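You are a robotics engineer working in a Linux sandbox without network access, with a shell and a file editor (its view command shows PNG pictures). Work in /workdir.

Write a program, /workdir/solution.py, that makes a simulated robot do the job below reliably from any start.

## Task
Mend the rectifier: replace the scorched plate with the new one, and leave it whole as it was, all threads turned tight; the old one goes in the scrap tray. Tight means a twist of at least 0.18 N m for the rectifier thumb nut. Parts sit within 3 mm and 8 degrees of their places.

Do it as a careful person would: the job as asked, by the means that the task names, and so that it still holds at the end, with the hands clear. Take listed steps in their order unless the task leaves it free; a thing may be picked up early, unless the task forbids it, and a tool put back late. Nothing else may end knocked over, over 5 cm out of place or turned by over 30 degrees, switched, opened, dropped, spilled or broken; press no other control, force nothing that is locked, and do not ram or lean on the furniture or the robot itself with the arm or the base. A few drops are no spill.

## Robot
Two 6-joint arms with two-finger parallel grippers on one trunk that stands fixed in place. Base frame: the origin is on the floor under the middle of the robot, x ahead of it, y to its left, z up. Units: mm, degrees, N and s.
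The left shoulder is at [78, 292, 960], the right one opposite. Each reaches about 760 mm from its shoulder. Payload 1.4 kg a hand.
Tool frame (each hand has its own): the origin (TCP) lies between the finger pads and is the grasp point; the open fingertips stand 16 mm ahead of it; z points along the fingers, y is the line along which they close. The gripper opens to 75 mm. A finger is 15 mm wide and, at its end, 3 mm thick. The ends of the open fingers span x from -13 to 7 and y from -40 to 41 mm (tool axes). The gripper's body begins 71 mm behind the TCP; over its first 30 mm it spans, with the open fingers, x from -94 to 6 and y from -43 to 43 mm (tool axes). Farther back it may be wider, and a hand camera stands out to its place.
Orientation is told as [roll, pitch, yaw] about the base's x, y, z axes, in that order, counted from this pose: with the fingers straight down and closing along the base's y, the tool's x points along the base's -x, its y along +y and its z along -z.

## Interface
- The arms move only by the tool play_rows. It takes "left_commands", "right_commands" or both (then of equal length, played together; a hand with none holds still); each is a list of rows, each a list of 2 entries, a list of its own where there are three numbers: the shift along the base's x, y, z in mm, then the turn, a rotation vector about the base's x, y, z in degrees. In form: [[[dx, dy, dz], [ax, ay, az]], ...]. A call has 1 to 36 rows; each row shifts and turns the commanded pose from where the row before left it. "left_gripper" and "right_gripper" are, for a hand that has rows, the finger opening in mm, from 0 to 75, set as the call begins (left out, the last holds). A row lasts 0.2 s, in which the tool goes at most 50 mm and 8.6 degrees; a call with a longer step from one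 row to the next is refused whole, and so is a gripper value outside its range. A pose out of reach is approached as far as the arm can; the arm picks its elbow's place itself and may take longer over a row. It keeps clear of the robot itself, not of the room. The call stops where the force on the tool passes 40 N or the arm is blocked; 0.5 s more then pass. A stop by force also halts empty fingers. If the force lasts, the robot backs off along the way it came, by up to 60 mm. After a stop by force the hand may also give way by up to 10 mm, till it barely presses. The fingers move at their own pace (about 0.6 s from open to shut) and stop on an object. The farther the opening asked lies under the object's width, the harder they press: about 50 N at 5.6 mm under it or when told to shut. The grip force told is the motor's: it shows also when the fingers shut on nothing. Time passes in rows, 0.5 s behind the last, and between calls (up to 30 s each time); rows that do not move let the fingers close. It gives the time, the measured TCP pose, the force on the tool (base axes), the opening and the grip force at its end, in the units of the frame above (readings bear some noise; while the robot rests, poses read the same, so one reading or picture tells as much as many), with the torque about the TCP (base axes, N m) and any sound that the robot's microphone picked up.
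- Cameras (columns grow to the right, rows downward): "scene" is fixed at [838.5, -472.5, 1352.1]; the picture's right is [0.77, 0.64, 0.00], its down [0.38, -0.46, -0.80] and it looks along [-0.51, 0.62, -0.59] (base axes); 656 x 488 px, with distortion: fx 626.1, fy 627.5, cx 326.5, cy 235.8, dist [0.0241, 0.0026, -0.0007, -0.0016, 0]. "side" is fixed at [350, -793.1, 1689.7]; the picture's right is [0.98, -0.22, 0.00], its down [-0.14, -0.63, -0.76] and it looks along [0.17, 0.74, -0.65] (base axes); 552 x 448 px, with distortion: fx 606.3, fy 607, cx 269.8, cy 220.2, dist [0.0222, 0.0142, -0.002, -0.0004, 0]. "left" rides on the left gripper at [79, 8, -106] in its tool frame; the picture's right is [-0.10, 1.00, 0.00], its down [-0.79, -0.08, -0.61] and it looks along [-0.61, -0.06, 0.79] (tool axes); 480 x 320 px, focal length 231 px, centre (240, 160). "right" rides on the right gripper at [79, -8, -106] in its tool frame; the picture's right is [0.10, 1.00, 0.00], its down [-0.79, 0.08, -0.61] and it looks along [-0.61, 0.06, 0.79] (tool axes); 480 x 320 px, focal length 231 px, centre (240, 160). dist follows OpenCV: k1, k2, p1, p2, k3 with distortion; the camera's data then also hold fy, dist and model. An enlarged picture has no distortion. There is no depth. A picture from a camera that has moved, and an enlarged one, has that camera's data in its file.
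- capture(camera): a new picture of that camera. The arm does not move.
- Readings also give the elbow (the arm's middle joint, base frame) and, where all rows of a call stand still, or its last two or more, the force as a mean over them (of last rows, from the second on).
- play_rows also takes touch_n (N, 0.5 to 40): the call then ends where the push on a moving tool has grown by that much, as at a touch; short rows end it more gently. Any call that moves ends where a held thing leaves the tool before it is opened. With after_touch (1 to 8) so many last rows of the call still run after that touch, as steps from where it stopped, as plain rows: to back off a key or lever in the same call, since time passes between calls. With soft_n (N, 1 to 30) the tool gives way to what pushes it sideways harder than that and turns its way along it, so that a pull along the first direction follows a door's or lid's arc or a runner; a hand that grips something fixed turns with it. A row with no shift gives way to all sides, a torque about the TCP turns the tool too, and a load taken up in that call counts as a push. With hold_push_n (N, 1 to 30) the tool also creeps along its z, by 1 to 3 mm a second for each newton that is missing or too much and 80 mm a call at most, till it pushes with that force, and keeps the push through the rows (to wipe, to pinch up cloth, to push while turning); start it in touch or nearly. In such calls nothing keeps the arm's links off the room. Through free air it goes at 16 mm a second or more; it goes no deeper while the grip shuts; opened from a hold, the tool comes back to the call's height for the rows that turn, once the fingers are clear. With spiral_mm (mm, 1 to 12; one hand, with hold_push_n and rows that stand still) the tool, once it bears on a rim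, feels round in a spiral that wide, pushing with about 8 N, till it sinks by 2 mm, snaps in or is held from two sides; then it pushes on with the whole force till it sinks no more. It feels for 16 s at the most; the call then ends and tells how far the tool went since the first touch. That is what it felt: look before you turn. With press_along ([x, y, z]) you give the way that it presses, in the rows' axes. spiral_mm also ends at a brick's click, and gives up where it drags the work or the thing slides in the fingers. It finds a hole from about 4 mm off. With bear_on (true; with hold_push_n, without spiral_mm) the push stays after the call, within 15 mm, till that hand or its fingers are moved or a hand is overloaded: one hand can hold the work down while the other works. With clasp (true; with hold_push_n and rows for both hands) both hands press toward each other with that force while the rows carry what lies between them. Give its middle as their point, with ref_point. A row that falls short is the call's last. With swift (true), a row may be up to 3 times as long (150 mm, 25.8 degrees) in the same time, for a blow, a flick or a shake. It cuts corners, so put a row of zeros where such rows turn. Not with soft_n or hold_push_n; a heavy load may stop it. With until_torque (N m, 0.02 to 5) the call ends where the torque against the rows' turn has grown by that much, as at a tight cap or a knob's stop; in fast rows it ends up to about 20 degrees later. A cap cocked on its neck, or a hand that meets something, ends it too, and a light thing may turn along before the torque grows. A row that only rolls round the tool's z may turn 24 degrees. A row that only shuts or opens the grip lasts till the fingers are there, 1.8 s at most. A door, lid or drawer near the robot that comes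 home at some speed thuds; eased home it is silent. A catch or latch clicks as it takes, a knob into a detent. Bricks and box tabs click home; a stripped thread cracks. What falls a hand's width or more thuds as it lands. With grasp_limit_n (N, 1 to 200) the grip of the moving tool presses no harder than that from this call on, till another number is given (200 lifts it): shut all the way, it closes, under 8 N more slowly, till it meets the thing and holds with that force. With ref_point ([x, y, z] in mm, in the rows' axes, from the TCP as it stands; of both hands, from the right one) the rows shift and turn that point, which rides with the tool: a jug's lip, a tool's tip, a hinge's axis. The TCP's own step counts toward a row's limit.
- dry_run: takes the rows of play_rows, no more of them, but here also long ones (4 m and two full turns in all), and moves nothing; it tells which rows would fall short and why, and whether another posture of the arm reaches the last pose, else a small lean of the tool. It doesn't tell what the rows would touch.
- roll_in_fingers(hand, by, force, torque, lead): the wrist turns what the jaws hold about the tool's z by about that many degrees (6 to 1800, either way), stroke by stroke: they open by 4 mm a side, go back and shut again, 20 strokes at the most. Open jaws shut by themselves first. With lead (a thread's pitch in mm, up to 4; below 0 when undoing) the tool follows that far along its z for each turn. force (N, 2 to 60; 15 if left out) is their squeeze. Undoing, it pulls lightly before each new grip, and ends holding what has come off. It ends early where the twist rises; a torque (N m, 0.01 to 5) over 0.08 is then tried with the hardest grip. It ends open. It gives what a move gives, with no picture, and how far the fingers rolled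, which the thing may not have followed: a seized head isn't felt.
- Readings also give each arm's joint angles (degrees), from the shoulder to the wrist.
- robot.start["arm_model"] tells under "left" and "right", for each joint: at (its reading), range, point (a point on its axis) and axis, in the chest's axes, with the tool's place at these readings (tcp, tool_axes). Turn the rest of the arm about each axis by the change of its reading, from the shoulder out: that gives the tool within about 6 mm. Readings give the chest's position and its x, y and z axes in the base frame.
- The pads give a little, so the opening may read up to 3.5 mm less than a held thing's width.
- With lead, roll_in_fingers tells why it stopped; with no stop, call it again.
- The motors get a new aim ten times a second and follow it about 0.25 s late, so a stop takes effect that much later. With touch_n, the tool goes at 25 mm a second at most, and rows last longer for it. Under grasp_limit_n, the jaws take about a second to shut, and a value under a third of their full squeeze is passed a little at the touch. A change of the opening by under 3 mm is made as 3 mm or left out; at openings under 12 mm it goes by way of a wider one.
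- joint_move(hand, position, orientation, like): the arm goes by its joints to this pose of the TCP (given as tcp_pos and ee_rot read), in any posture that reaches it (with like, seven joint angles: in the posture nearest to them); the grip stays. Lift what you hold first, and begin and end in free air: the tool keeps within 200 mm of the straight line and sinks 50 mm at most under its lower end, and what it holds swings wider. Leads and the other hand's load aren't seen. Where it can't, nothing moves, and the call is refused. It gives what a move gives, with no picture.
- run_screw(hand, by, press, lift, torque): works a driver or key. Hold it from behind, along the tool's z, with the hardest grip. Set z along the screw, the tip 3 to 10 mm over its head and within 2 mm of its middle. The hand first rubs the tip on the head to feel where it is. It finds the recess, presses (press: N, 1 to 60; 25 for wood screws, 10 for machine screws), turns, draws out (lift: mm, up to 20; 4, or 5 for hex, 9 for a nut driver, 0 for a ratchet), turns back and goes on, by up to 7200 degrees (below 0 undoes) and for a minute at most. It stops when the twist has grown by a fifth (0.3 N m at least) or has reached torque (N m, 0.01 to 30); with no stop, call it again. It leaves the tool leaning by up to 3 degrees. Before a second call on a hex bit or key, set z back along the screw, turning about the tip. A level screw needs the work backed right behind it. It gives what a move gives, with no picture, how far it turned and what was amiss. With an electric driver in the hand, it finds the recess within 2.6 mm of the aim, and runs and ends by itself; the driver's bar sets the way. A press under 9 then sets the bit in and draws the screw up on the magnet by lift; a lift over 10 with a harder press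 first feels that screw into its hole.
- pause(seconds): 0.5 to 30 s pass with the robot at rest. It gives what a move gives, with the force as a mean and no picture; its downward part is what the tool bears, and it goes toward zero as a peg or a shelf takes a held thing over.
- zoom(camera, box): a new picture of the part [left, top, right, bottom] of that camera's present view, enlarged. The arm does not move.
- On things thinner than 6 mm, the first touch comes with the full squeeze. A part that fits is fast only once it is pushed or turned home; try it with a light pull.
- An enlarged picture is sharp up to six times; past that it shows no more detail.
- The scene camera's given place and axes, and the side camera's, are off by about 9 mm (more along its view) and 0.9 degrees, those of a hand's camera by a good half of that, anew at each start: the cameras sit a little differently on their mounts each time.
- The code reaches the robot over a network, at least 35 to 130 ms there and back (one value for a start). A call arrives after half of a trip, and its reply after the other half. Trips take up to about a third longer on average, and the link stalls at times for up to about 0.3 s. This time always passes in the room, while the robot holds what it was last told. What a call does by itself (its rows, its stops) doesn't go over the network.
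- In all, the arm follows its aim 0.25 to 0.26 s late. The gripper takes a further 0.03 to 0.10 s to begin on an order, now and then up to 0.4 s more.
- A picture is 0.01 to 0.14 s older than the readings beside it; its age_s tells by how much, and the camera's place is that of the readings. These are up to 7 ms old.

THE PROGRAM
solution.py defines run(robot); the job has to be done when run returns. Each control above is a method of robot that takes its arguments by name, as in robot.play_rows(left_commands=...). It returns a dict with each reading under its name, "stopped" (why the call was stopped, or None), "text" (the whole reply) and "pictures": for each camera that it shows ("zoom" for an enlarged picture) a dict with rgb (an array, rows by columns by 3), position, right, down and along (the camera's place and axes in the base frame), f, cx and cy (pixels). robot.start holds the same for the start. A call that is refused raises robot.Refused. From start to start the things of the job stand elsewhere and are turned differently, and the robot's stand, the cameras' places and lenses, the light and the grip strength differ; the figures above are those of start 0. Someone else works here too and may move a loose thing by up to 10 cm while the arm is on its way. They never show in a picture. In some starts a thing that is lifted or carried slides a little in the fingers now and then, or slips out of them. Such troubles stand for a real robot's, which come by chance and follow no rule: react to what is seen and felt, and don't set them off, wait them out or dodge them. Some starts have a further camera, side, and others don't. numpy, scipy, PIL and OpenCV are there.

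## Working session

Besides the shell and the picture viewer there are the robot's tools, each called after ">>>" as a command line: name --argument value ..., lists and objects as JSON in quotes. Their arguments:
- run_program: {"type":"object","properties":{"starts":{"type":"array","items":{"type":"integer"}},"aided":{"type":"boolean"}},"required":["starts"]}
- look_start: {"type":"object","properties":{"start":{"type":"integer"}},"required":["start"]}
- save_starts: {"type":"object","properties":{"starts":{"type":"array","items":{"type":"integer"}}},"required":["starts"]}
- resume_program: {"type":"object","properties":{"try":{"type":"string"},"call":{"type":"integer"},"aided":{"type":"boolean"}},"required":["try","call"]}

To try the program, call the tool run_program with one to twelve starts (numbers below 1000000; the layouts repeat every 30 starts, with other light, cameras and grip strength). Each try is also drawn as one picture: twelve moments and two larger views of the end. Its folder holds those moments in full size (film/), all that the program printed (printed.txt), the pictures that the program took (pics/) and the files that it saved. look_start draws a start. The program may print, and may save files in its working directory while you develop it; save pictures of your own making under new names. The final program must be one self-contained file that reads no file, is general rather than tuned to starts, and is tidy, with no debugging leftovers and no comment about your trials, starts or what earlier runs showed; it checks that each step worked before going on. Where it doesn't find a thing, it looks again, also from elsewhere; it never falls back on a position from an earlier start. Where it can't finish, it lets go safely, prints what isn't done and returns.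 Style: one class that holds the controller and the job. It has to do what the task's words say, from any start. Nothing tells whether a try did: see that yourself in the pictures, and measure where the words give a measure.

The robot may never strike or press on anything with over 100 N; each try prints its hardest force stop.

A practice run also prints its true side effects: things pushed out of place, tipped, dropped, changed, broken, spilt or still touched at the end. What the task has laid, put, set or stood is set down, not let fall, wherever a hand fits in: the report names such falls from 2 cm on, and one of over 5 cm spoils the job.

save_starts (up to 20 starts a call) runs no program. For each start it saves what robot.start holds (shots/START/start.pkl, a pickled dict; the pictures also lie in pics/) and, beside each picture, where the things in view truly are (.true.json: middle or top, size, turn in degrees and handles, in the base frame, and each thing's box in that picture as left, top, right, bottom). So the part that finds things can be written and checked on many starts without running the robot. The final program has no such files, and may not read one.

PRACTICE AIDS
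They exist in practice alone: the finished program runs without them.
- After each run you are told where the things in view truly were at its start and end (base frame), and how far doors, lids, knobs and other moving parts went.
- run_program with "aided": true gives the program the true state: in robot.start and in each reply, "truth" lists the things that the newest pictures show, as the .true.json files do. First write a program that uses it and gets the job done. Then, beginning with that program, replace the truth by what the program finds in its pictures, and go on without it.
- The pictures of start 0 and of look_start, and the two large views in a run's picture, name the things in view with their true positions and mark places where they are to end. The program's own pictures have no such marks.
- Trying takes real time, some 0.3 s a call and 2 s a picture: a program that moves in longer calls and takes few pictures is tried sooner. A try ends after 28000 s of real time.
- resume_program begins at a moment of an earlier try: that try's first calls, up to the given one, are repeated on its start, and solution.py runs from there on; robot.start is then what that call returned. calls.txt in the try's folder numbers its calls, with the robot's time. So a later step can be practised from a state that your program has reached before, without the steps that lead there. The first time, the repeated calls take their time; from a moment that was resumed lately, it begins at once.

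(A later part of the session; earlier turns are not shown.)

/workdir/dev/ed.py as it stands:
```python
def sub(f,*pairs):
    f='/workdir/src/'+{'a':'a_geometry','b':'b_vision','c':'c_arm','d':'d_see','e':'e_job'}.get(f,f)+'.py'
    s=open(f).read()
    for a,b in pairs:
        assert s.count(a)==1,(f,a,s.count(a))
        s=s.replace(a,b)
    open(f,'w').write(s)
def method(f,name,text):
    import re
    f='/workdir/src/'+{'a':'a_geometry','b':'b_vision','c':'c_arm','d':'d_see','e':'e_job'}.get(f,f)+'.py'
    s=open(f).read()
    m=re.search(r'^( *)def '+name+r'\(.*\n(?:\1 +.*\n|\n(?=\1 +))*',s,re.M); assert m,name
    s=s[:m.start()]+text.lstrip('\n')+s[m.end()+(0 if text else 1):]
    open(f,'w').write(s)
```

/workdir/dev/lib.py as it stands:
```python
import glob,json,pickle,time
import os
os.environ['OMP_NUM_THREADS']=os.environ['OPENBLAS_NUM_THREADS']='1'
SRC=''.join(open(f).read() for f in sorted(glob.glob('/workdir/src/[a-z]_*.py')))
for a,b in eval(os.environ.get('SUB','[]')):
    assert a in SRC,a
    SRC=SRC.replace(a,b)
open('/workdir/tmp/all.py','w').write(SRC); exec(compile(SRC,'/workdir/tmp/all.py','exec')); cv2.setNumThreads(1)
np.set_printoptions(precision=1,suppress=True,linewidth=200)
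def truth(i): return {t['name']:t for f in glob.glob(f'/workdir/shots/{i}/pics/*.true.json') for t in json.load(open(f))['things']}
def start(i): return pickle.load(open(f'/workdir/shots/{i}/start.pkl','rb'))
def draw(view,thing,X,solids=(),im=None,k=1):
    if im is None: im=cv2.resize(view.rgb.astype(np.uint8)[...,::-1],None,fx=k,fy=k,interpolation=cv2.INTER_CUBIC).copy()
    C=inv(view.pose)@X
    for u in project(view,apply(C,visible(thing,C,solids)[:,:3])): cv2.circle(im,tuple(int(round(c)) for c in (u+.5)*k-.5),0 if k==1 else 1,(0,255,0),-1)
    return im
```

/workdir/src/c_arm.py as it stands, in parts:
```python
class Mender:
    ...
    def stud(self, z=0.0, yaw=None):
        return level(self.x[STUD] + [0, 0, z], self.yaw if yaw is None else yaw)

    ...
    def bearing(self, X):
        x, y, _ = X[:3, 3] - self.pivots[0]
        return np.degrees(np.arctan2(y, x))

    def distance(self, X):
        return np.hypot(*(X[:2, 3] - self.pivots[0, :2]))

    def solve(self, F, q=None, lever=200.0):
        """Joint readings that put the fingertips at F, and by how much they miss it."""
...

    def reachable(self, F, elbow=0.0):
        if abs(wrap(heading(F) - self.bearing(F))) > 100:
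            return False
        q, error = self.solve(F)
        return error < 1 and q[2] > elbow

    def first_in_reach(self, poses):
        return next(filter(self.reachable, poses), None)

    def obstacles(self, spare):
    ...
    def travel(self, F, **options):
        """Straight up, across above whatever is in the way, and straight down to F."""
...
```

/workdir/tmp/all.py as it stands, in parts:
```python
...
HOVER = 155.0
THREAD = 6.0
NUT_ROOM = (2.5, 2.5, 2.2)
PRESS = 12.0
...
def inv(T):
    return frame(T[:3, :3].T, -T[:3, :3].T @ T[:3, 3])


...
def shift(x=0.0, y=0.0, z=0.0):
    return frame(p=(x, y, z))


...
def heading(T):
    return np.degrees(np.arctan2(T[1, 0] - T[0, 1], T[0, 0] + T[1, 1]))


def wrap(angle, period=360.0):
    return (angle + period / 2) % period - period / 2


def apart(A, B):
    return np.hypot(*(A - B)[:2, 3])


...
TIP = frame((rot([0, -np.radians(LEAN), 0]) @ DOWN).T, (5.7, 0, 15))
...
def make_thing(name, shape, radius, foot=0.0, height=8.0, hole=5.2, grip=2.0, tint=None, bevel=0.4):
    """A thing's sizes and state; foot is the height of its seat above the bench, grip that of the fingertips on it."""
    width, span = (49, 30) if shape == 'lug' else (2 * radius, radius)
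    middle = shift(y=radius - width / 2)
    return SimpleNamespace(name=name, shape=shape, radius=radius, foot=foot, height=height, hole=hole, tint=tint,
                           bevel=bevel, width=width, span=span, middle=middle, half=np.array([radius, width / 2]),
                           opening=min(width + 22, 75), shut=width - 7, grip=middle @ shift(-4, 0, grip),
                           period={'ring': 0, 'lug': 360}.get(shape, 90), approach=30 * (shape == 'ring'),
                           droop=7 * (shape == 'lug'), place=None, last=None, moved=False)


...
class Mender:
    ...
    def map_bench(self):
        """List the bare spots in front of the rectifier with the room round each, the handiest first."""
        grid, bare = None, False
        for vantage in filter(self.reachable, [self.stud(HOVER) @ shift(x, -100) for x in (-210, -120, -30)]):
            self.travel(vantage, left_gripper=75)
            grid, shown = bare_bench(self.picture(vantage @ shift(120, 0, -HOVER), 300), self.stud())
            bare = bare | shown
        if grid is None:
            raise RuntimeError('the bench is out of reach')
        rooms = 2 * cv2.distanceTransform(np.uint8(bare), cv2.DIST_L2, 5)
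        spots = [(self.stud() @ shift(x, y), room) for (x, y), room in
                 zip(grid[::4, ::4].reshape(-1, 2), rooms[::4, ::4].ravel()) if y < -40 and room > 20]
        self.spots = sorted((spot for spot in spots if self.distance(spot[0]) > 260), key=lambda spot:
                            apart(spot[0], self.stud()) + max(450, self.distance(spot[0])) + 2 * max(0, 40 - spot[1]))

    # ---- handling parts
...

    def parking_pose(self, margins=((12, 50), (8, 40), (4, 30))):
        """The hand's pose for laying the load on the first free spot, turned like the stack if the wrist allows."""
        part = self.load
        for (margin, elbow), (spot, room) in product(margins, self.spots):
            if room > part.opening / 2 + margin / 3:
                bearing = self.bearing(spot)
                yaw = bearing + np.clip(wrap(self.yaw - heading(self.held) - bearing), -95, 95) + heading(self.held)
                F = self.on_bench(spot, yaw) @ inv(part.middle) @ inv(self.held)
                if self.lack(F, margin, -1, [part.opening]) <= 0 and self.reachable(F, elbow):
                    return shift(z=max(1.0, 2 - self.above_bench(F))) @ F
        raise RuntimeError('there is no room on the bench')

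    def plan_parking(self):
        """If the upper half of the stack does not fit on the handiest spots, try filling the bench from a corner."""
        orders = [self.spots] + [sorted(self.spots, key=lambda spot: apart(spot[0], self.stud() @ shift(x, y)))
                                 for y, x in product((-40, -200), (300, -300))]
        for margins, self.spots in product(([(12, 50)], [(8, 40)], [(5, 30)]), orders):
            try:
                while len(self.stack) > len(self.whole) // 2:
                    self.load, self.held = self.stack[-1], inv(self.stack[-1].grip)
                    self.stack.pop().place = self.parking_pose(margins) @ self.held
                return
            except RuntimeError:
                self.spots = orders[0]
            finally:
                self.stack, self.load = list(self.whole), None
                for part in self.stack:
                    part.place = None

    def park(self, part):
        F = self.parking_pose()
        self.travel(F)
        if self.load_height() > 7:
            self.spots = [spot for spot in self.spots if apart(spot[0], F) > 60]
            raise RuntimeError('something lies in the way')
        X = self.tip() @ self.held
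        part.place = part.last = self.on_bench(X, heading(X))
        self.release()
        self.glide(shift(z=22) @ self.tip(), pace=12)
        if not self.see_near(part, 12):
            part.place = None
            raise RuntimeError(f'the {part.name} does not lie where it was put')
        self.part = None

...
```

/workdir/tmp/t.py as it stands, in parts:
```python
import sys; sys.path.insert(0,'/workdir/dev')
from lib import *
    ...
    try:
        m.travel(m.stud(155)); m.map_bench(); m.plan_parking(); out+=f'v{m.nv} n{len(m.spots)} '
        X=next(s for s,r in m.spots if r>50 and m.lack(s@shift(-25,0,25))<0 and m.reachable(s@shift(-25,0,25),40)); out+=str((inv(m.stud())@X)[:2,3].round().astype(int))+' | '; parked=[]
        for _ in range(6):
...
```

```bash
cd /workdir; python - <<'E'
import sys; sys.path.insert(0,'/workdir/dev')
from ed import *
sub('a',("NUT_ROOM =","MARGINS = ((12, 50), (8, 40), (4, 30))\nNUT_ROOM ="))
sub('b',("place=None, last=None,","place=None, last=None, berth=[],"))
method('c','reachable','''
    def reachable(self, F, elbow=0.0):
        """Whether the arm gets to F with its elbow bent that much, and the hand and its camera clear of the trunk."""
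        camera = (F @ inv(TIP) @ self.mount)[:3, 3]
        if abs(wrap(heading(F) - self.bearing(F))) > 100 or F[0, 3] < 230 or camera[0] < 200 and camera[2] < 895:
            return False
        q, error = self.solve(F)
        return error < 1 and q[2] > elbow
''')
sub('d',("""        grid, bare = None, False
        for vantage in filter(self.reachable, [self.stud(HOVER) @ shift(x, -100) for x in (-210, -120, -30)]):
            self.travel(vantage, left_gripper=75)
""","""        vantages = list(filter(self.reachable, [self.stud(HOVER) @ shift(x, -100) for x in range(-240, 1, 30)]))
        if not vantages:
            raise RuntimeError('the bench is out of reach')
        bare = False
        for vantage in vantages[::3]:
            self.travel(vantage, left_gripper=75)
"""),("""        if grid is None:
            raise RuntimeError('the bench is out of reach')
""",""),
("""        self.spots = sorted((spot for spot in spots if self.distance(spot[0]) > 260), key=lambda spot:
                            apart(spot[0], self.stud()) + max(450, self.distance(spot[0])) + 2 * max(0, 40 - spot[1]))
""","""        self.spots = sorted(spots, key=lambda spot:
                            apart(spot[0], self.stud()) + max(450, self.distance(spot[0])) + 2 * max(0, 40 - spot[1]))
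"""))
sub('e',("def parking_pose(self, margins=((12, 50), (8, 40), (4, 30))):","def parking_pose(self, choices):"),
("product(margins, self.spots):","choices:"),
("F = self.parking_pose()","F = self.parking_pose([*product(MARGINS[-1:], part.berth), *product(MARGINS, self.spots)])"),
("""            self.spots = [spot for spot in self.spots if apart(spot[0], F) > 60]
""","""            self.spots, part.berth = [spot for spot in self.spots if apart(spot[0], F) > 60], []
"""))
method('e','plan_parking','''
    def plan_parking(self):
        """Give the upper half of the stack a spot each: the handiest ones, or else filling the bench from a corner."""
        orders = [self.spots] + [sorted(self.spots, key=lambda spot: apart(spot[0], self.stud() @ shift(x, y)))
                                 for y, x in product((-40, -200), (-300, 300))]
        for margins, spots in product(MARGINS, orders):
            try:
                while len(self.stack) > len(self.whole) // 2:
                    part = self.stack.pop()
                    self.load, self.held = part, inv(part.grip)
                    part.place = self.parking_pose(product([margins], spots)) @ self.held
                    part.berth = [(part.place @ part.middle, np.inf)]
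                return
            except RuntimeError:
                continue
            finally:
                self.stack, self.load = list(self.whole), None
                for part in self.stack:
                    part.place = None
''')
E
(python tmp/t.py 'range(0,30,2)' > tmp/o1 &) ; python tmp/t.py 'range(1,30,2)' > tmp/o2; sleep 15; cat tmp/o1 tmp/o2 | sort -n
```

```text
 0 v3 n741 [ -24 -120] | [ -32 -104][ -72 -104][-112  -80][   8 -104][-168  -96][ 40 -88] tray tilt 14 z 11 j4 29 | 0 0 0 0 0 0 0 arc 100 7s
 1 v3 n686 [ -16 -120] | [ -16 -104][ -56 -104][-96 -88][  24 -104][-152  -96][ -96 -144] tray tilt 8 z 7 j4 46 | 0 0 0 0 0 0 0 arc 130 5s
 2 v3 n974 [   0 -120] | [   0 -104][ -40 -104][  40 -104][ -80 -104][-136  -96][ 72 -88] tray tilt 20 z 13 j4 48 | 0 0 0 0 0 0 0 arc 130 7s
 3 v3 n857 [   0 -120] | [   0 -104][ -40 -104][  40 -104][ -80 -104][-128  -96][  72 -112] tray tilt 0 z 4 j4 57 | 0 0 0 0 0 0 0 arc 130 4s
 4 v3 n707 [ -16 -120] | [ -16 -104][ -56 -104][-96 -88][  24 -104][-152  -96][ -96 -144] tray tilt 8 z 7 j4 35 | 0 0 0 0 0 0 0 arc 130 5s
 5 v3 n815 [   0 -120] | [   0 -104][ -40 -104][  40 -104][ -80 -104][-136  -96][  72 -112] tray tilt 8 z 7 j4 36 | 0 0 0 0 0 0 0 arc 130 7s
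 6 v3 n971 [   0 -120] | [   0 -104][ -40 -104][  40 -104][ -80 -104][-128  -96][ 72 -88] tray tilt 14 z 11 j4 39 | 0 0 0 0 0 0 0 arc 130 8s
 7 v3 n963 [   0 -120] | [   0 -104][ -40 -104][  40 -104][ -80 -104][-128  -96][ 72 -88] tray tilt 14 z 11 j4 49 | 0 0 0 0 0 0 0 arc 130 8s
 8 v3 n950 [ -24 -120] | [ -32 -104][ -72 -104][-112  -80][   8 -104][-168  -96][ 40 -88] tray tilt 26 z 15 j4 30 | 0 0 0 0 0 0 0 arc 100 12s
 9 v3 n707 [-88 -88] | [ -72 -104][-112  -80][-152  -80][-192  -88][-248  -48][-112 -136] tray tilt 0 z 4 j4 69 | 0 0 0 0 0 0 0 arc 130 5s
10 v3 n879 [ -16 -120] | [ -16 -104][ -56 -104][-96 -88][  24 -104][-152  -96][ 56 -88] tray tilt 14 z 11 j4 31 | 0 0 0 0 0 0 0 arc 130 9s
11 v3 n793 [ -16 -120] | [ -16 -104][ -56 -104][-96 -88][  24 -104][-152  -96][ -96 -144] tray tilt 20 z 13 j4 35 | 0 0 0 0 0 0 0 arc 130 11s
12 v3 n724 [-88 -88] | [ -64 -104][-112  -80][ -24 -104][-152  -96][  32 -112][-104 -136] tray tilt 20 z 13 j4 39 | 0 0 0 0 0 0 0 arc 80 6s
13 v3 n873 [   0 -120] | [   0 -104][ 56 -96][ -40 -104][ -80 -104][-136  -96][ 88 -56] tray tilt 0 z 4 j4 32 | 0 0 0 0 0 0 0 arc 130 5s
14 v3 n675 [   0 -120] | [   0 -104][ -40 -104][  40 -104][ -80 -104][-136  -96][ 72 -96] tray tilt 8 z 7 j4 42 | 0 0 0 0 0 0 0 arc 130 6s
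15 v3 n978 [   0 -120] | [   0 -104][ -40 -104][-96 -88][  40 -104][-152  -96][ -80 -144] tray tilt 20 z 13 j4 33 | 0 0 0 0 0 0 0 arc 130 6s
16 v2 n676 [   0 -120] | [-104  -80][ -64 -104][ -24 -104][  16 -104][  64 -128][ -24 -160] tray tilt 8 z 7 j4 44 | 0 0 0 0 0 0 0 arc 130 10s
17 v2 n749 [   0 -120] | [ 112 -152][  72 -144][  32 -104][  -8 -104][ -56 -104][  32 -160] tray tilt 0 z 4 j4 43 | 0 0 0 0 0 0 0 arc 130 17s
18 v3 n897 [   0 -120] | [   0 -104][ -40 -104][  40 -104][ -80 -104][-136  -96][  72 -112] tray tilt 0 z 4 j4 37 | 0 0 0 0 0 0 0 arc 130 5s
19 v3 n813 [ -16 -120] | [ -16 -104][ -56 -104][-96 -88][  24 -104][  72 -120][-136  -80] tray tilt 14 z 11 j4 29 | 0 0 0 0 0 0 0 arc 130 8s
20 v3 n853 [   0 -120] | [   0 -104][ 56 -96][ -40 -104][ -80 -104][-128  -96][  96 -112] tray tilt 0 z 4 j4 36 | 0 0 0 0 0 0 0 arc 130 4s
21 v3 n700 [-80 -96] | [ -64 -104][-104  -96][ -24 -104][-144  -96][  32 -112][ -88 -152] tray tilt 20 z 13 j4 34 | 0 0 0 0 0 0 0 arc 85 8s
22 v3 n769 [   0 -120] | [   0 -104][ -40 -104][-96 -88][  40 -128][-152  -96][ -80 -144] tray tilt 8 z 7 j4 39 | 0 0 0 0 0 0 0 arc 130 6s
23 v3 n944 [   0 -120] | [   0 -104][ 56 -96][ -40 -104][ -80 -104][-136  -96][ 96 -80] tray tilt 0 z 4 j4 24 | 0 0 0 0 0 0 0 arc 130 5s
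24 v3 n776 [   0 -120] | [   0 -104][ -40 -104][  40 -104][ -80 -104][-136  -96][ 72 -88] tray tilt 0 z 4 j4 34 | 0 0 0 0 0 0 0 arc 130 5s
25 v3 n751 [   0 -120] | [   0 -104][ -40 -104][  40 -104][ -80 -104][-128  -96][ 72 -88] tray tilt 0 z 4 j4 36 | 0 0 0 0 0 0 0 arc 130 5s
26 v3 n737 [   0 -120] | [   0 -104][ -40 -104][  40 -104][ -80 -104][-136  -96][   0 -160] tray tilt 0 z 4 j4 32 | 0 0 0 0 0 0 0 arc 130 5s
27 v2 n727 [   0 -120] | [-104  -80][ -64 -104][ -24 -104][  16 -104][  64 -104][ -24 -160] tray tilt 0 z 4 j4 26 | 0 0 0 0 0 0 0 arc 130 8s
28 v3 n810 [   0 -120] | [   0 -104][ -40 -104][  40 -104][ -80 -104][-136  -96][  72 -104] tray tilt 8 z 7 j4 38 | 0 0 0 0 0 0 0 arc 130 6s
29 v3 n746 [   0 -120] | [   0 -104][ 56 -96][ -40 -104][ -80 -104][-128  -96][ 88 -56] tray tilt 0 z 4 j4 27 | 0 0 0 0 0 0 0 arc 130 4s
```

```bash
cd /workdir && ls && cat mk.sh && wc -l src/*.py dev/h.py && cat dev/h.py
```

```text
__pycache__
dev
mk.sh
mont.py
pics
runs
shots
solution.py
src
start0
summ.py
summ.txt
tmp
#!/bin/bash
# mk.sh [extra python line]
cd /workdir; cat src/[a-z]_*.py dev/h.py > solution.py; [ -n "$1" ] && echo -e "$1" >> solution.py; python -m py_compile solution.py && echo built
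  168 src/a_geometry.py
  190 src/b_vision.py
  246 src/c_arm.py
  251 src/d_see.py
  439 src/e_job.py
  107 dev/h.py
 1401 total


# ===== dev harness =====
import pickle, functools, os, traceback, time
np.set_printoptions(precision=1, suppress=True, linewidth=220)
class Spy:
    def __init__(s,robot): s.r=robot; s.start=robot.start; s.n=0; s.truth=robot.start.get('truth'); s.Refused=robot.Refused; s.clock=0; s.depth=0
    def __getattr__(s,name):
        def call(**k):
            s.n+=1
            r=getattr(s.r,name)(**k)
            if r.get('truth'): s.truth=r['truth']
            if 'clock' in r: s.clock=r['clock']
            snd=[l for l in r['text'].split('\n') if 'sound' in l or 'hear' in l]
            if snd or r.get('stopped'): P('!!',name,r.get('stopped'),snd)
            return r
        return call
SPY=None
def P(*a): print(f'{SPY.n:4d} {SPY.clock:6.1f} '+'  '*SPY.depth+' '.join(str(x) for x in a),flush=True)
def fmt(m,a):
    if isinstance(a,SimpleNamespace): return getattr(a,'name','view')
    if isinstance(a,list) and len(a)>4: return '[..]'
    if isinstance(a,np.ndarray) and a.shape==(4,4) and abs(a[:3,3]).max()<60: return f'G{a[:3,3]}y{heading(a):.0f}p{np.degrees(np.arcsin(a[0,2])):.0f}'
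    if isinstance(a,np.ndarray) and a.shape==(4,4):
        X=inv(m.stud())@a; return f'S{X[:3,3]}y{heading(X):.0f}'
    if isinstance(a,(float,np.floating)): return f'{a:.1f}'
    if callable(a): return a.__name__
    if isinstance(a,(tuple,list)): return '('+','.join(fmt(m,b) for b in a[:4])+')'
    return str(a)
def state(m):
    r=m.reply
    return f"tip {fmt(m,m.tip())} gap {m.gap} F {r['left_contact_force']} T {r['left_wrist_torque'][2]}"
def trace(name,enter=True,post=False):
    f=getattr(Mender,name)
    @functools.wraps(f)
    def g(m,*a,**k):
        if name in STEPS: m.step=name
        if name in ('bring','screw_on','take_apart','inspect'): checkpoint(m)
        args=' '.join(fmt(m,x) for x in a)
        if enter: P(name,args); SPY.depth+=1
        try: out=f(m,*a,**k)
        except Exception as e:
            if enter: SPY.depth-=1
            P('XX',name,args,repr(e),state(m))
            if not isinstance(e,RuntimeError): traceback.print_exc(file=__import__('sys').stdout)
            raise
        if enter: SPY.depth-=1
        if post or out is not None: P('<',name,'' if enter else args,'->',fmt(m,out),state(m) if post else '')
        return out
    setattr(Mender,name,g)
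def checkpoint(m):
    d={k:v for k,v in m.__dict__.items() if k not in('robot','reply') and not callable(v)}; d['start']={k:v for k,v in SPY.start.items() if k!='pictures'}; d['start']['pictures']={k:{a:b for a,b in v.items() if a!='rgb'} for k,v in SPY.start['pictures'].items()}
    pickle.dump(d,open(f'ck{SPY.n}.pkl','wb'))
STEPS=['clear_right_arm','calibrate','survey_bench','take_apart','scrap_old_plate','put_together','withdraw']
for n_ in STEPS+['bring','find_stack','find','map_bench','take_off','pick_up','park','put_on','scrap','recover','unscrew','tighten','calibrate_fingers','let_go','screw_on','inspect','look_closely']:
    if hasattr(Mender,n_): trace(n_)
for n_ in ['grasp','lift_off','lower','stroke','comes_off','settle','release']: trace(n_,False,True)
for n_ in ['see_on_stud','nut_arc','way_to_grip','pose_in_tray','parking_pose']: trace(n_,False)
_sl=Mender.see_load
def see_load(m,*a,**k):
    try: return _sl(m,*a,**k)
    finally: t=twist(m.held@m.load.grip); P('load',t[:3],np.degrees(t[3:]),LAST[0])
Mender.see_load=see_load
_ss=Mender.sight_stack
def sight_stack(m,*a,**k):
    x=m.x[STUD].copy(); v=_ss(m,*a,**k); P('stack',m.x[STUD],'d',m.x[STUD]-x,'fix',m.fix[:3,3],f'yaw {m.yaw:.1f}',m.top_plate().tint,LAST[0]); return v
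Mender.sight_stack=sight_stack
_sb=Mender.see_on_bench
def see_on_bench(m,t,*a,**k):
    ok=_sb(m,t,*a,**k); P('bench',t.name,a[1],ok,fmt(m,a[0]),'->',fmt(m,LAST[1]),LAST[0]); return ok
Mender.see_on_bench=see_on_bench
LAST=['',None]
_loc=locate
def locate(view,thing,X,*a,**k):
    q,Y,H=_loc(view,thing,X,*a,**k); LAST[:]=[f'q={q:.2f}',Y]
    if __import__('sys')._getframe(1).f_code.co_name=='inspect': P('insp',thing.name,thing.foot,f'{wrap(heading(Y)-heading(X),thing.period):.1f}',LAST[0])
    return q,Y,H
_tw=Mender.twist_on_nut
def twist_on_nut(m):
    t=_tw(m); P(f'twist {t:.2f} aim {heading(inv(m.stud())@m.tool(m.aim,m.x)@TIP):.1f} is {heading(inv(m.stud())@m.tip()):.1f}',state(m)); return t
Mender.twist_on_nut=twist_on_nut
_pl=Mender.play
def play(m,cs,**k):
    try: return _pl(m,cs,**k)
    finally:
        with open('plays.txt','a') as f: print(SPY.n,len(cs),m.q.round(1),np.array2string(m.q-m.aim,precision=2),apply(frame(inv(m.stud())[:3,:3]),(m.tool(m.q,m.x)@TIP-m.tool(m.aim,m.x)@TIP)[:3,3]),m.gap,m.reply['left_contact_force'],file=f)
Mender.play=play
_pic=Mender.picture
def picture(m,X,half):
    v=_pic(m,X,half); os.makedirs('v',exist_ok=True)
    pickle.dump(dict(jpg=cv2.imencode('.png',v.rgb.astype(np.uint8))[1],f=v.f,centre=v.centre,pose=v.pose,X=X,half=half,tip=m.tip(),stud=m.stud(),held=m.held,load=m.load and m.load.name,gap=m.gap,q=m.q,truth=SPY.truth,stack=[p.name for p in m.stack]),open(f'v/{SPY.n:04d}.pkl','wb'))
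    return v
Mender.picture=picture
def run(robot):
    global SPY
    SPY=Spy(robot)
    try:
        if RESUME:
            d=pickle.load(open('/workdir/runs/'+RESUME[0]+f'/ck{RESUME[1]}.pkl','rb')); SPY.n=RESUME[1]; SPY.start=d.pop('start')
            m=Mender(SPY); m.__dict__.update(d); m.take(robot.start)
            for n in STEPS[:STEPS.index(m.step)]: setattr(m,n,lambda:None)
        else: m=Mender(SPY)
        if 'hook' in globals(): hook(m)
        m.mend()
    except Exception: traceback.print_exc(file=__import__('sys').stdout)
    P('END'); print('='*1300)
RESUME=None
```

```bash
cd /workdir && cat src/a_geometry.py src/b_vision.py
```

```text
"""Replace the scorched plate of a rectifier stack, with the left arm and its hand camera."""
from contextlib import suppress
from itertools import product
from types import SimpleNamespace

import cv2
import numpy as np
from scipy.ndimage import maximum_filter1d
from scipy.spatial.transform import Rotation

JOINTS = [0, 1, 3, 4, 5, 6]
FRICTION = np.array([0.35, 1.2, 0.8, 0.7, 0.8, 0.7])
RUN_UP = np.array([0.4, -0.7, 1.2, -0.7, 0.9, 0.8])
LEAN = 20.0
DOWN = np.diag([-1.0, 1.0, -1.0])
MOUNT, OFFSET, SAG, TOOL, STUD = slice(0, 6), slice(6, 12), slice(12, 18), slice(18, 21), slice(21, 24)
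BLUE, RED = (-1, 0, 1), (1, -1, 0)
SIDES = np.array([[1., 0, 0], [0, 1, 0], [-1, 0, 0], [0, -1, 0]])
BENCH = 740.0
BLOCK, BLOCK_TOP = (50, 40), 24.0
REST_TOP, TRAY_FLOOR = 16.0, 4.0
STUD_TIP = 137.0
HOVER = 155.0
THREAD = 6.0
MARGINS = ((12, 50), (8, 40), (4, 30))
NUT_ROOM = (2.5, 2.5, 2.2)
PRESS = 12.0
TWIST = 0.37


def rot(v):
    return cv2.Rodrigues(np.array(v, float))[0]


def rotvec(R):
    return Rotation.from_matrix(R).as_rotvec()


def frame(R=None, p=(0, 0, 0)):
    T = np.eye(4)
    T[:3, 3] = p
    if R is not None:
        T[:3, :3] = R
    return T


def inv(T):
    return frame(T[:3, :3].T, -T[:3, :3].T @ T[:3, 3])


def apply(T, points):
    return np.asarray(points, float) @ T[:3, :3].T + T[:3, 3]


def nudge(x):
    return frame(rot(x[3:]), x[:3])


def twist(T):
    return np.r_[T[:3, 3], rotvec(T[:3, :3])]


def shift(x=0.0, y=0.0, z=0.0):
    return frame(p=(x, y, z))


def level(p, yaw):
    return frame(rot([0, 0, np.radians(yaw)]), p)


def turn(angle):
    return level((0, 0, 0), angle)


def pitch(angle):
    return frame(rot([0, np.radians(angle), 0]))


def roll(angle):
    return frame(rot([np.radians(angle), 0, 0]))


def spins(period, droop=0.0):
    """Turns in small steps through one period of a thing's symmetry."""
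    return [turn(angle) @ roll(droop) for angle in np.arange(0, period or 1, 7.5)]


def heading(T):
    return np.degrees(np.arctan2(T[1, 0] - T[0, 1], T[0, 0] + T[1, 1]))


def wrap(angle, period=360.0):
    return (angle + period / 2) % period - period / 2


def apart(A, B):
    return np.hypot(*(A - B)[:2, 3])


def between(A, B, t):
    R = rot(t * rotvec(B[:3, :3] @ A[:3, :3].T)) @ A[:3, :3]
    return frame(R, A[:3, 3] + t * (B[:3, 3] - A[:3, 3]))


def eased(n):
    """n fractions that rise to 1, gently at both ends."""
    speed = np.minimum(np.minimum(np.arange(1, n + 1), np.arange(n, 0, -1)), 3.0)
    return np.cumsum(speed) / speed.sum()


def read_tool(reply):
    R = Rotation.from_euler('xyz', reply['left_ee_rot'], degrees=True).as_matrix()
    return frame(R @ DOWN, reply['left_tcp_pos'])


def told_pose(picture):
    axes = np.array([picture['right'], picture['down'], picture['along']]).T
    return frame(Rotation.from_matrix(axes).as_matrix(), picture['position'])


def leg(A, B, pace=30.0):
    """Poses from A to B, at most pace mm and 6 degrees apart."""
    d = twist(inv(A) @ B)
    n = 2 + int(max(np.linalg.norm(d[:3]) / pace, np.degrees(np.linalg.norm(d[3:])) / 6))
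    return [between(A, B, t) for t in eased(n)]


# The frame between the fingertips, level when the hand leans forward by LEAN, and points on the hand in it.
# A finger is a wedge; its y counts outward from its pad.
TIP = frame((rot([0, -np.radians(LEAN), 0]) @ DOWN).T, (5.7, 0, 15))
FINGER = apply(inv(TIP), [(x, y, 16 - 62 * t) for t in np.linspace(0, 1, 12) for y in (0, 3 + 24 * t)
                          for x in np.linspace(6, -7 - 87 * t, 2 + int(7 * t))])
BODY = apply(inv(TIP), [
    *product(range(-94, 7, 14), range(-42, 43, 14), [-62]), *product(range(-94, 7, 14), (-58, 58), [-101]),
    *[(x, y, z) for y in (-17, -4, 8, 20, 33)
      for x, z in ((18, -100), (32, -100), (47, -109), (62, -118), (79, -106), (96, -93), (110, -111))]])


def make_view(picture, pose):
    return SimpleNamespace(rgb=picture['rgb'].astype(np.float32), f=picture['f'], pose=pose,
                           centre=np.array([picture['cx'], picture['cy']]) - 0.5)


def project(view, points):
    return view.centre + view.f * points[..., :2] / np.maximum(points[..., 2:], 1.0)


def in_picture(view, uv, margin=2):
    size = np.array(view.rgb.shape[1::-1])
    return np.all((uv > margin) & (uv < size - 1 - margin), axis=-1)


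def sample(image, uv):
    return cv2.remap(image, uv.astype(np.float32), None, cv2.INTER_LINEAR, borderMode=cv2.BORDER_REPLICATE)


def hidden(points, eye, solids):
    out = np.zeros(len(points), bool)
    ray = eye - points
    for (x, y), half, low, high in solids:
        for z in np.linspace(low, high, 2 + int((high - low) / 1.5)):
            t = (z - points[:, 2]) / ray[:, 2]
            d = points[:, :2] + t[:, None] * ray[:, :2] - (x, y)
            inside = np.hypot(*d.T) < half if np.isscalar(half) else np.all(abs(d) < half, axis=1)
            out |= inside & (t > 2e-3)
    return out


def circle(radius, z, eye=None):
    """Edge points as rows of place, outward normal and weight; with an eye, only those facing it."""
    angles = np.linspace(0, 2 * np.pi, int(5 * radius) + 12, endpoint=False)
    n = np.c_[np.cos(angles), np.sin(angles), 0 * angles]
    rows = np.c_[radius * n + [0, 0, z], n, np.ones(len(n))]
    return rows if eye is None else rows[n @ eye > radius + 0.15 * np.hypot(*eye[:2])]


def line(middle, normal, half, weight=1.0):
    along = np.cross([0, 0, 1], normal)
    return np.array([np.r_[middle + u * along, normal, weight] for u in np.linspace(-half, half, 45)[::1 + 2 * (half < 9)]])


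def outline(thing, eye):
    """The edges that a thing shows to an eye, both in the thing's own frame."""
    if thing.shape == 'tray':
        return np.vstack([line(n * 53 + [0, 0, 4], n, 42) if eye @ n > 58 else line(n * 55 + [0, 0, 22], n, 44)
                          for n in SIDES])
    if thing.shape == 'plate':
        edges = [line(n * 25 + [0, 0, 3], n, 22, 0.1) if eye @ n > 25 else line(n * 25 + [0, 0, 5], n, 22) for n in SIDES]
        edges += [line(n * 20 + [0, 0, 5], -n, 17) for n in SIDES] if thing.tint else [circle(10.6, 8), circle(5.2, 8)]
        return np.vstack(edges)
    edges = [circle(thing.radius - thing.bevel, thing.height), circle(thing.hole, thing.height),
             circle(thing.radius, max(0.4, thing.height - 9.7), eye)]
    if thing.shape == 'lug':
        for n in SIDES[::2]:
            edges += [line(n * 4.7 + [0, -31, 7.7], n, 5), line(n * 3.4 + [0, -17.5, 5.4], n, 5)]
    return np.vstack(edges)


def visible(thing, X, solids):
    eye = inv(X)[:3, 3]
    edges = outline(thing, eye)
    return edges[~hidden(edges[:, :3], eye, solids)]


def contrast(rgb, tint):
    image = rgb @ np.float32(tint) if tint else 100 * np.log(rgb + 12)
    return np.atleast_3d(cv2.GaussianBlur(image, (0, 0), 0.8))


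def top_view(view, X, z, half, step):
    """The level plane at height z of the frame X, as if seen from straight above."""
    grid = step * np.arange(-int(half / step), int(half / step) + 1)
    x, y = np.meshgrid(grid, grid)
    uv = project(view, apply(inv(view.pose) @ X, np.stack([x, y, 0 * x + z], -1)))
    return sample(view.rgb, uv), in_picture(view, uv), np.stack([x, y], -1)


def search(view, thing, X, half, turns=(np.eye(4),), solids=(), avoid=()):
    """The best match of the thing's edges within half mm of the pose X: its score and its pose."""
    eye = apply(inv(X), view.pose[:3, 3])
    step = max(thing.span / 45, np.linalg.norm(eye) / view.f)
    rim = int(1.5 * thing.span / step) + 3
    rgb, seen, grid = top_view(view, X, thing.height, half + (rim + 1.5) * step, step)
    image = contrast(rgb, thing.tint)
    slope = np.gradient(image, axis=1) + 1j * np.gradient(image, axis=0)
    power = 1 if thing.tint else 2
    field = (slope ** power).sum(2) / ((abs(slope) ** power).sum(2) + (3.0 if thing.tint else 1.5) ** power) * seen
    field = np.float32(np.dstack([field.real, field.imag]))
    grid = grid[rim:-rim, rim:-rim]
    free = np.ones(grid.shape[:2], bool)
    for point, radius in avoid:
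        free &= np.linalg.norm(grid - apply(inv(X), point)[:2], axis=-1) > radius
    best = (-1.0, X)
    outlines = [visible(thing, inv(view.pose) @ X @ spin, solids) for spin in turns]
    for spin, edges in zip(turns, outlines):
        points, normals = apply(spin, edges[:, :3]), apply(spin, edges[:, 3:6]) @ [1, 1j, 0]
        flat = eye + (points - eye) * ((thing.height - eye[2]) / (points[:, 2:] - eye[2]))
        column, row = np.clip(np.round(flat[:, :2] / step).astype(int) + rim, 0, 2 * rim).T
        pattern = np.zeros((2 * rim + 1,) * 2, complex)
        np.add.at(pattern, (row, column), (-normals) ** power / max(map(len, outlines)))
        scores = free * cv2.matchTemplate(field, np.float32(np.dstack([pattern.real, pattern.imag])), cv2.TM_CCORR)
        if scores.max() > best[0]:
            best = (scores.max(), X @ shift(*grid.reshape(-1, 2)[scores.argmax()]) @ spin)
    return best


def fit(view, thing, X, spread, solids=()):
    """Refine the pose X on the edges nearby: the share of edges met, the pose and its information matrix."""
    image = contrast(view.rgb, thing.tint)
    bias, noise = (0.3, 0.8) if thing.tint else (0.0, 1.5)
    X = X0 = inv(view.pose) @ X
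    H = belief = np.diag(1 / np.array(spread, float) ** 2)
    for reach in (8, 6, 4, 3, 2.5, 2.5):
        edges = visible(thing, X, solids)
        points, normals, weight = edges[:, :3], edges[:, 3:6], edges[:, 6]
        uv = project(view, apply(X, points))
        tangent = project(view, apply(X, points + 0.1 * np.cross([0, 0, 1], normals))) - uv
        n = np.c_[-tangent[:, 1], tangent[:, 0]] / (np.linalg.norm(tangent, axis=1)[:, None] + 1e-9)
        steps = np.arange(-reach - 1.5, reach + 1.6, 0.5)
        profile = np.atleast_3d(sample(image, uv[:, None] + steps[:, None] * n[:, None]))
        slope = profile[:, :-4] - profile[:, 4:]
        slope = slope[..., 0] if thing.tint else np.linalg.norm(slope, axis=2)
        k, i = slope[:, 1:-1].argmax(1) + 1, np.arange(len(points))
        a, b, c = slope[i, k - 1], slope[i, k], slope[i, k + 1]
        good = (b > (11 if thing.tint else 4.5)) & (b >= a) & (b >= c) & in_picture(view, uv, 4)
        found = uv + (steps[k + 2] + 0.25 * (a - c) / np.minimum(a - 2 * b + c, -1e-6) + bias)[:, None] * n
        for _ in range(4):
            C = apply(X, points)
            r = np.sum((found - project(view, C)) * n, axis=1)
            g = np.c_[n, -np.sum(n * C[:, :2], axis=1) / C[:, 2]] * (view.f / C[:, 2:]) @ X[:3, :3]
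            J = np.hstack([g, np.cross(points, g)])
            w = weight * good / (1 + (4 * r / reach / noise) ** 2) ** 2 / noise ** 2
            H = J.T @ (w[:, None] * J) + belief
            X = X @ nudge(np.linalg.solve(H, J.T @ (w * r) - belief @ twist(inv(X0) @ X)))
    met = good & (abs(r) < max(1.2, 0.35 * view.f / X[2, 3]))
    return weight[met].sum() / weight.sum(), view.pose @ X, H


def locate(view, thing, X, half, spread, lifts=(0,), turns=None, solids=(), avoid=()):
    """Search round X, also along the line of sight, and refine the best match: its quality, pose and information."""
    turns = turns or spins(thing.period)
    ray = view.pose[:3, 3] - X[:3, 3]
    matches = [search(view, thing, shift(*ray * lift / ray[2]) @ X, half, turns, solids, avoid) for lift in lifts]
    position, height, tilt, yaw = (*spread, 0.1)[:4]
    spread = (position, position, height, tilt, tilt, yaw if thing.period else 1e-3)
    share, X, H = fit(view, thing, max(matches, key=lambda match: match[0])[1], spread, solids)
    return (share + search(view, thing, X, 0, solids=solids)[0]) / 2, X, H


def bare_bench(view, X):
    """Points on a grid round X, and whether they show smooth bench top."""
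    rgb, seen, grid = top_view(view, X, 0, 280, 2.0)
    image = contrast(rgb, None)
    smooth = cv2.erode(np.uint8((np.hypot(*np.gradient(image, axis=(0, 1))).max(2) < 4) & seen), np.ones((5, 5)))
    count, labels = cv2.connectedComponents(smooth)
    areas = np.bincount(labels[(smooth > 0) & (np.linalg.norm(grid, axis=-1) < 170)], minlength=count)
    colours = np.array([np.median(image[labels == k], axis=0) for k in range(count)])
    alike = (abs(colours - colours[areas.argmax()]).max(1) < 20) & (areas > 200)
    return grid, alike[labels]


def finger_apex(view, guess, px):
    grey = cv2.GaussianBlur(view.rgb.mean(2), (0, 0), 0.7)
    u, v = np.meshgrid(np.arange(-14, 14, 0.07), np.arange(-14, 10, 0.07))
    uv = guess + px * np.stack([u, v], -1)
    patch = sample(grey, uv)
    dark = patch < (np.percentile(patch, 1) + np.median(patch[:len(patch) // 3])) / 2
    _, labels, stats, _ = cv2.connectedComponentsWithStats(dark.astype(np.uint8))
    if len(stats) < 2:
        return guess
    finger = uv[labels == 1 + stats[1:, cv2.CC_STAT_AREA].argmax()]
    top = finger[:, 1].min()
    return np.array([finger[finger[:, 1] < top + 1.5 * px, 0].mean(), top])


def make_thing(name, shape, radius, foot=0.0, height=8.0, hole=5.2, grip=2.0, tint=None, bevel=0.4):
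    """A thing's sizes and state; foot is the height of its seat above the bench, grip that of the fingertips on it."""
    width, span = (49, 30) if shape == 'lug' else (2 * radius, radius)
    middle = shift(y=radius - width / 2)
    return SimpleNamespace(name=name, shape=shape, radius=radius, foot=foot, height=height, hole=hole, tint=tint,
                           bevel=bevel, width=width, span=span, middle=middle, half=np.array([radius, width / 2]),
                           opening=min(width + 22, 75), shut=width - 7, grip=middle @ shift(-4, 0, grip),
                           period={'ring': 0, 'lug': 360}.get(shape, 90), approach=30 * (shape == 'ring'),
                           droop=7 * (shape == 'lug'), place=None, last=None, berth=[], moved=False)


def make_stack():
    plates = [make_thing('plate', 'plate', 25, foot, grip=1.8, tint=BLUE) for foot in (40, 56, 72, 88)]
    spacers = [make_thing('spacer', 'ring', 8, foot, hole=5.8, grip=2.8) for foot in (48, 64, 80)]
    return sorted(plates + spacers, key=lambda part: part.foot) + [
        make_thing('red lug', 'lug', 11, 96), make_thing('insulator', 'ring', 12, 104, bevel=0.1),
        make_thing('pressure ring', 'ring', 14, 112), make_thing('thumb nut', 'ring', 12.7, 120, 14, 3.65, 5.0)]


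def covering(stack, thing):
    """What may hide the edges of a part on the stud: the stud, the parts above it and a plate's own hub."""
    solids = [((0, 0), 4.3, 8, STUD_TIP - thing.foot)] + [((0, 0), 11.5, 4, 7.5)] * (thing.shape == 'plate')
    for part in stack:
        low = part.foot - thing.foot
        if low > 0:
            solids.append(((0, 0), 11.5 if part.shape == 'plate' else part.radius + 0.5, low, low + part.height))
        if low > 0 and part.shape == 'plate':
            solids.append(((0, 0), (26, 26), low + 2.5, low + 5.5))
        if low > 0 and part.shape == 'lug':
            solids += [((0, -20), (4, 12), low + 2, low + 6), ((0, -32), (6, 7), low, low + 8)]
    return solids


def colour_share(view, X, points, tint, least):
    """The share of these points of the frame X that show the tint."""
    rgb = sample(view.rgb, project(view, apply(inv(view.pose) @ X, [points])))[0]
    return np.mean(rgb @ tint > least * (rgb.mean(1) + 10))


def red_sleeve(view, X):
    return colour_share(view, X, [[0, y, 6] for y in (-27, -31, -35)], RED, 0.35)
```

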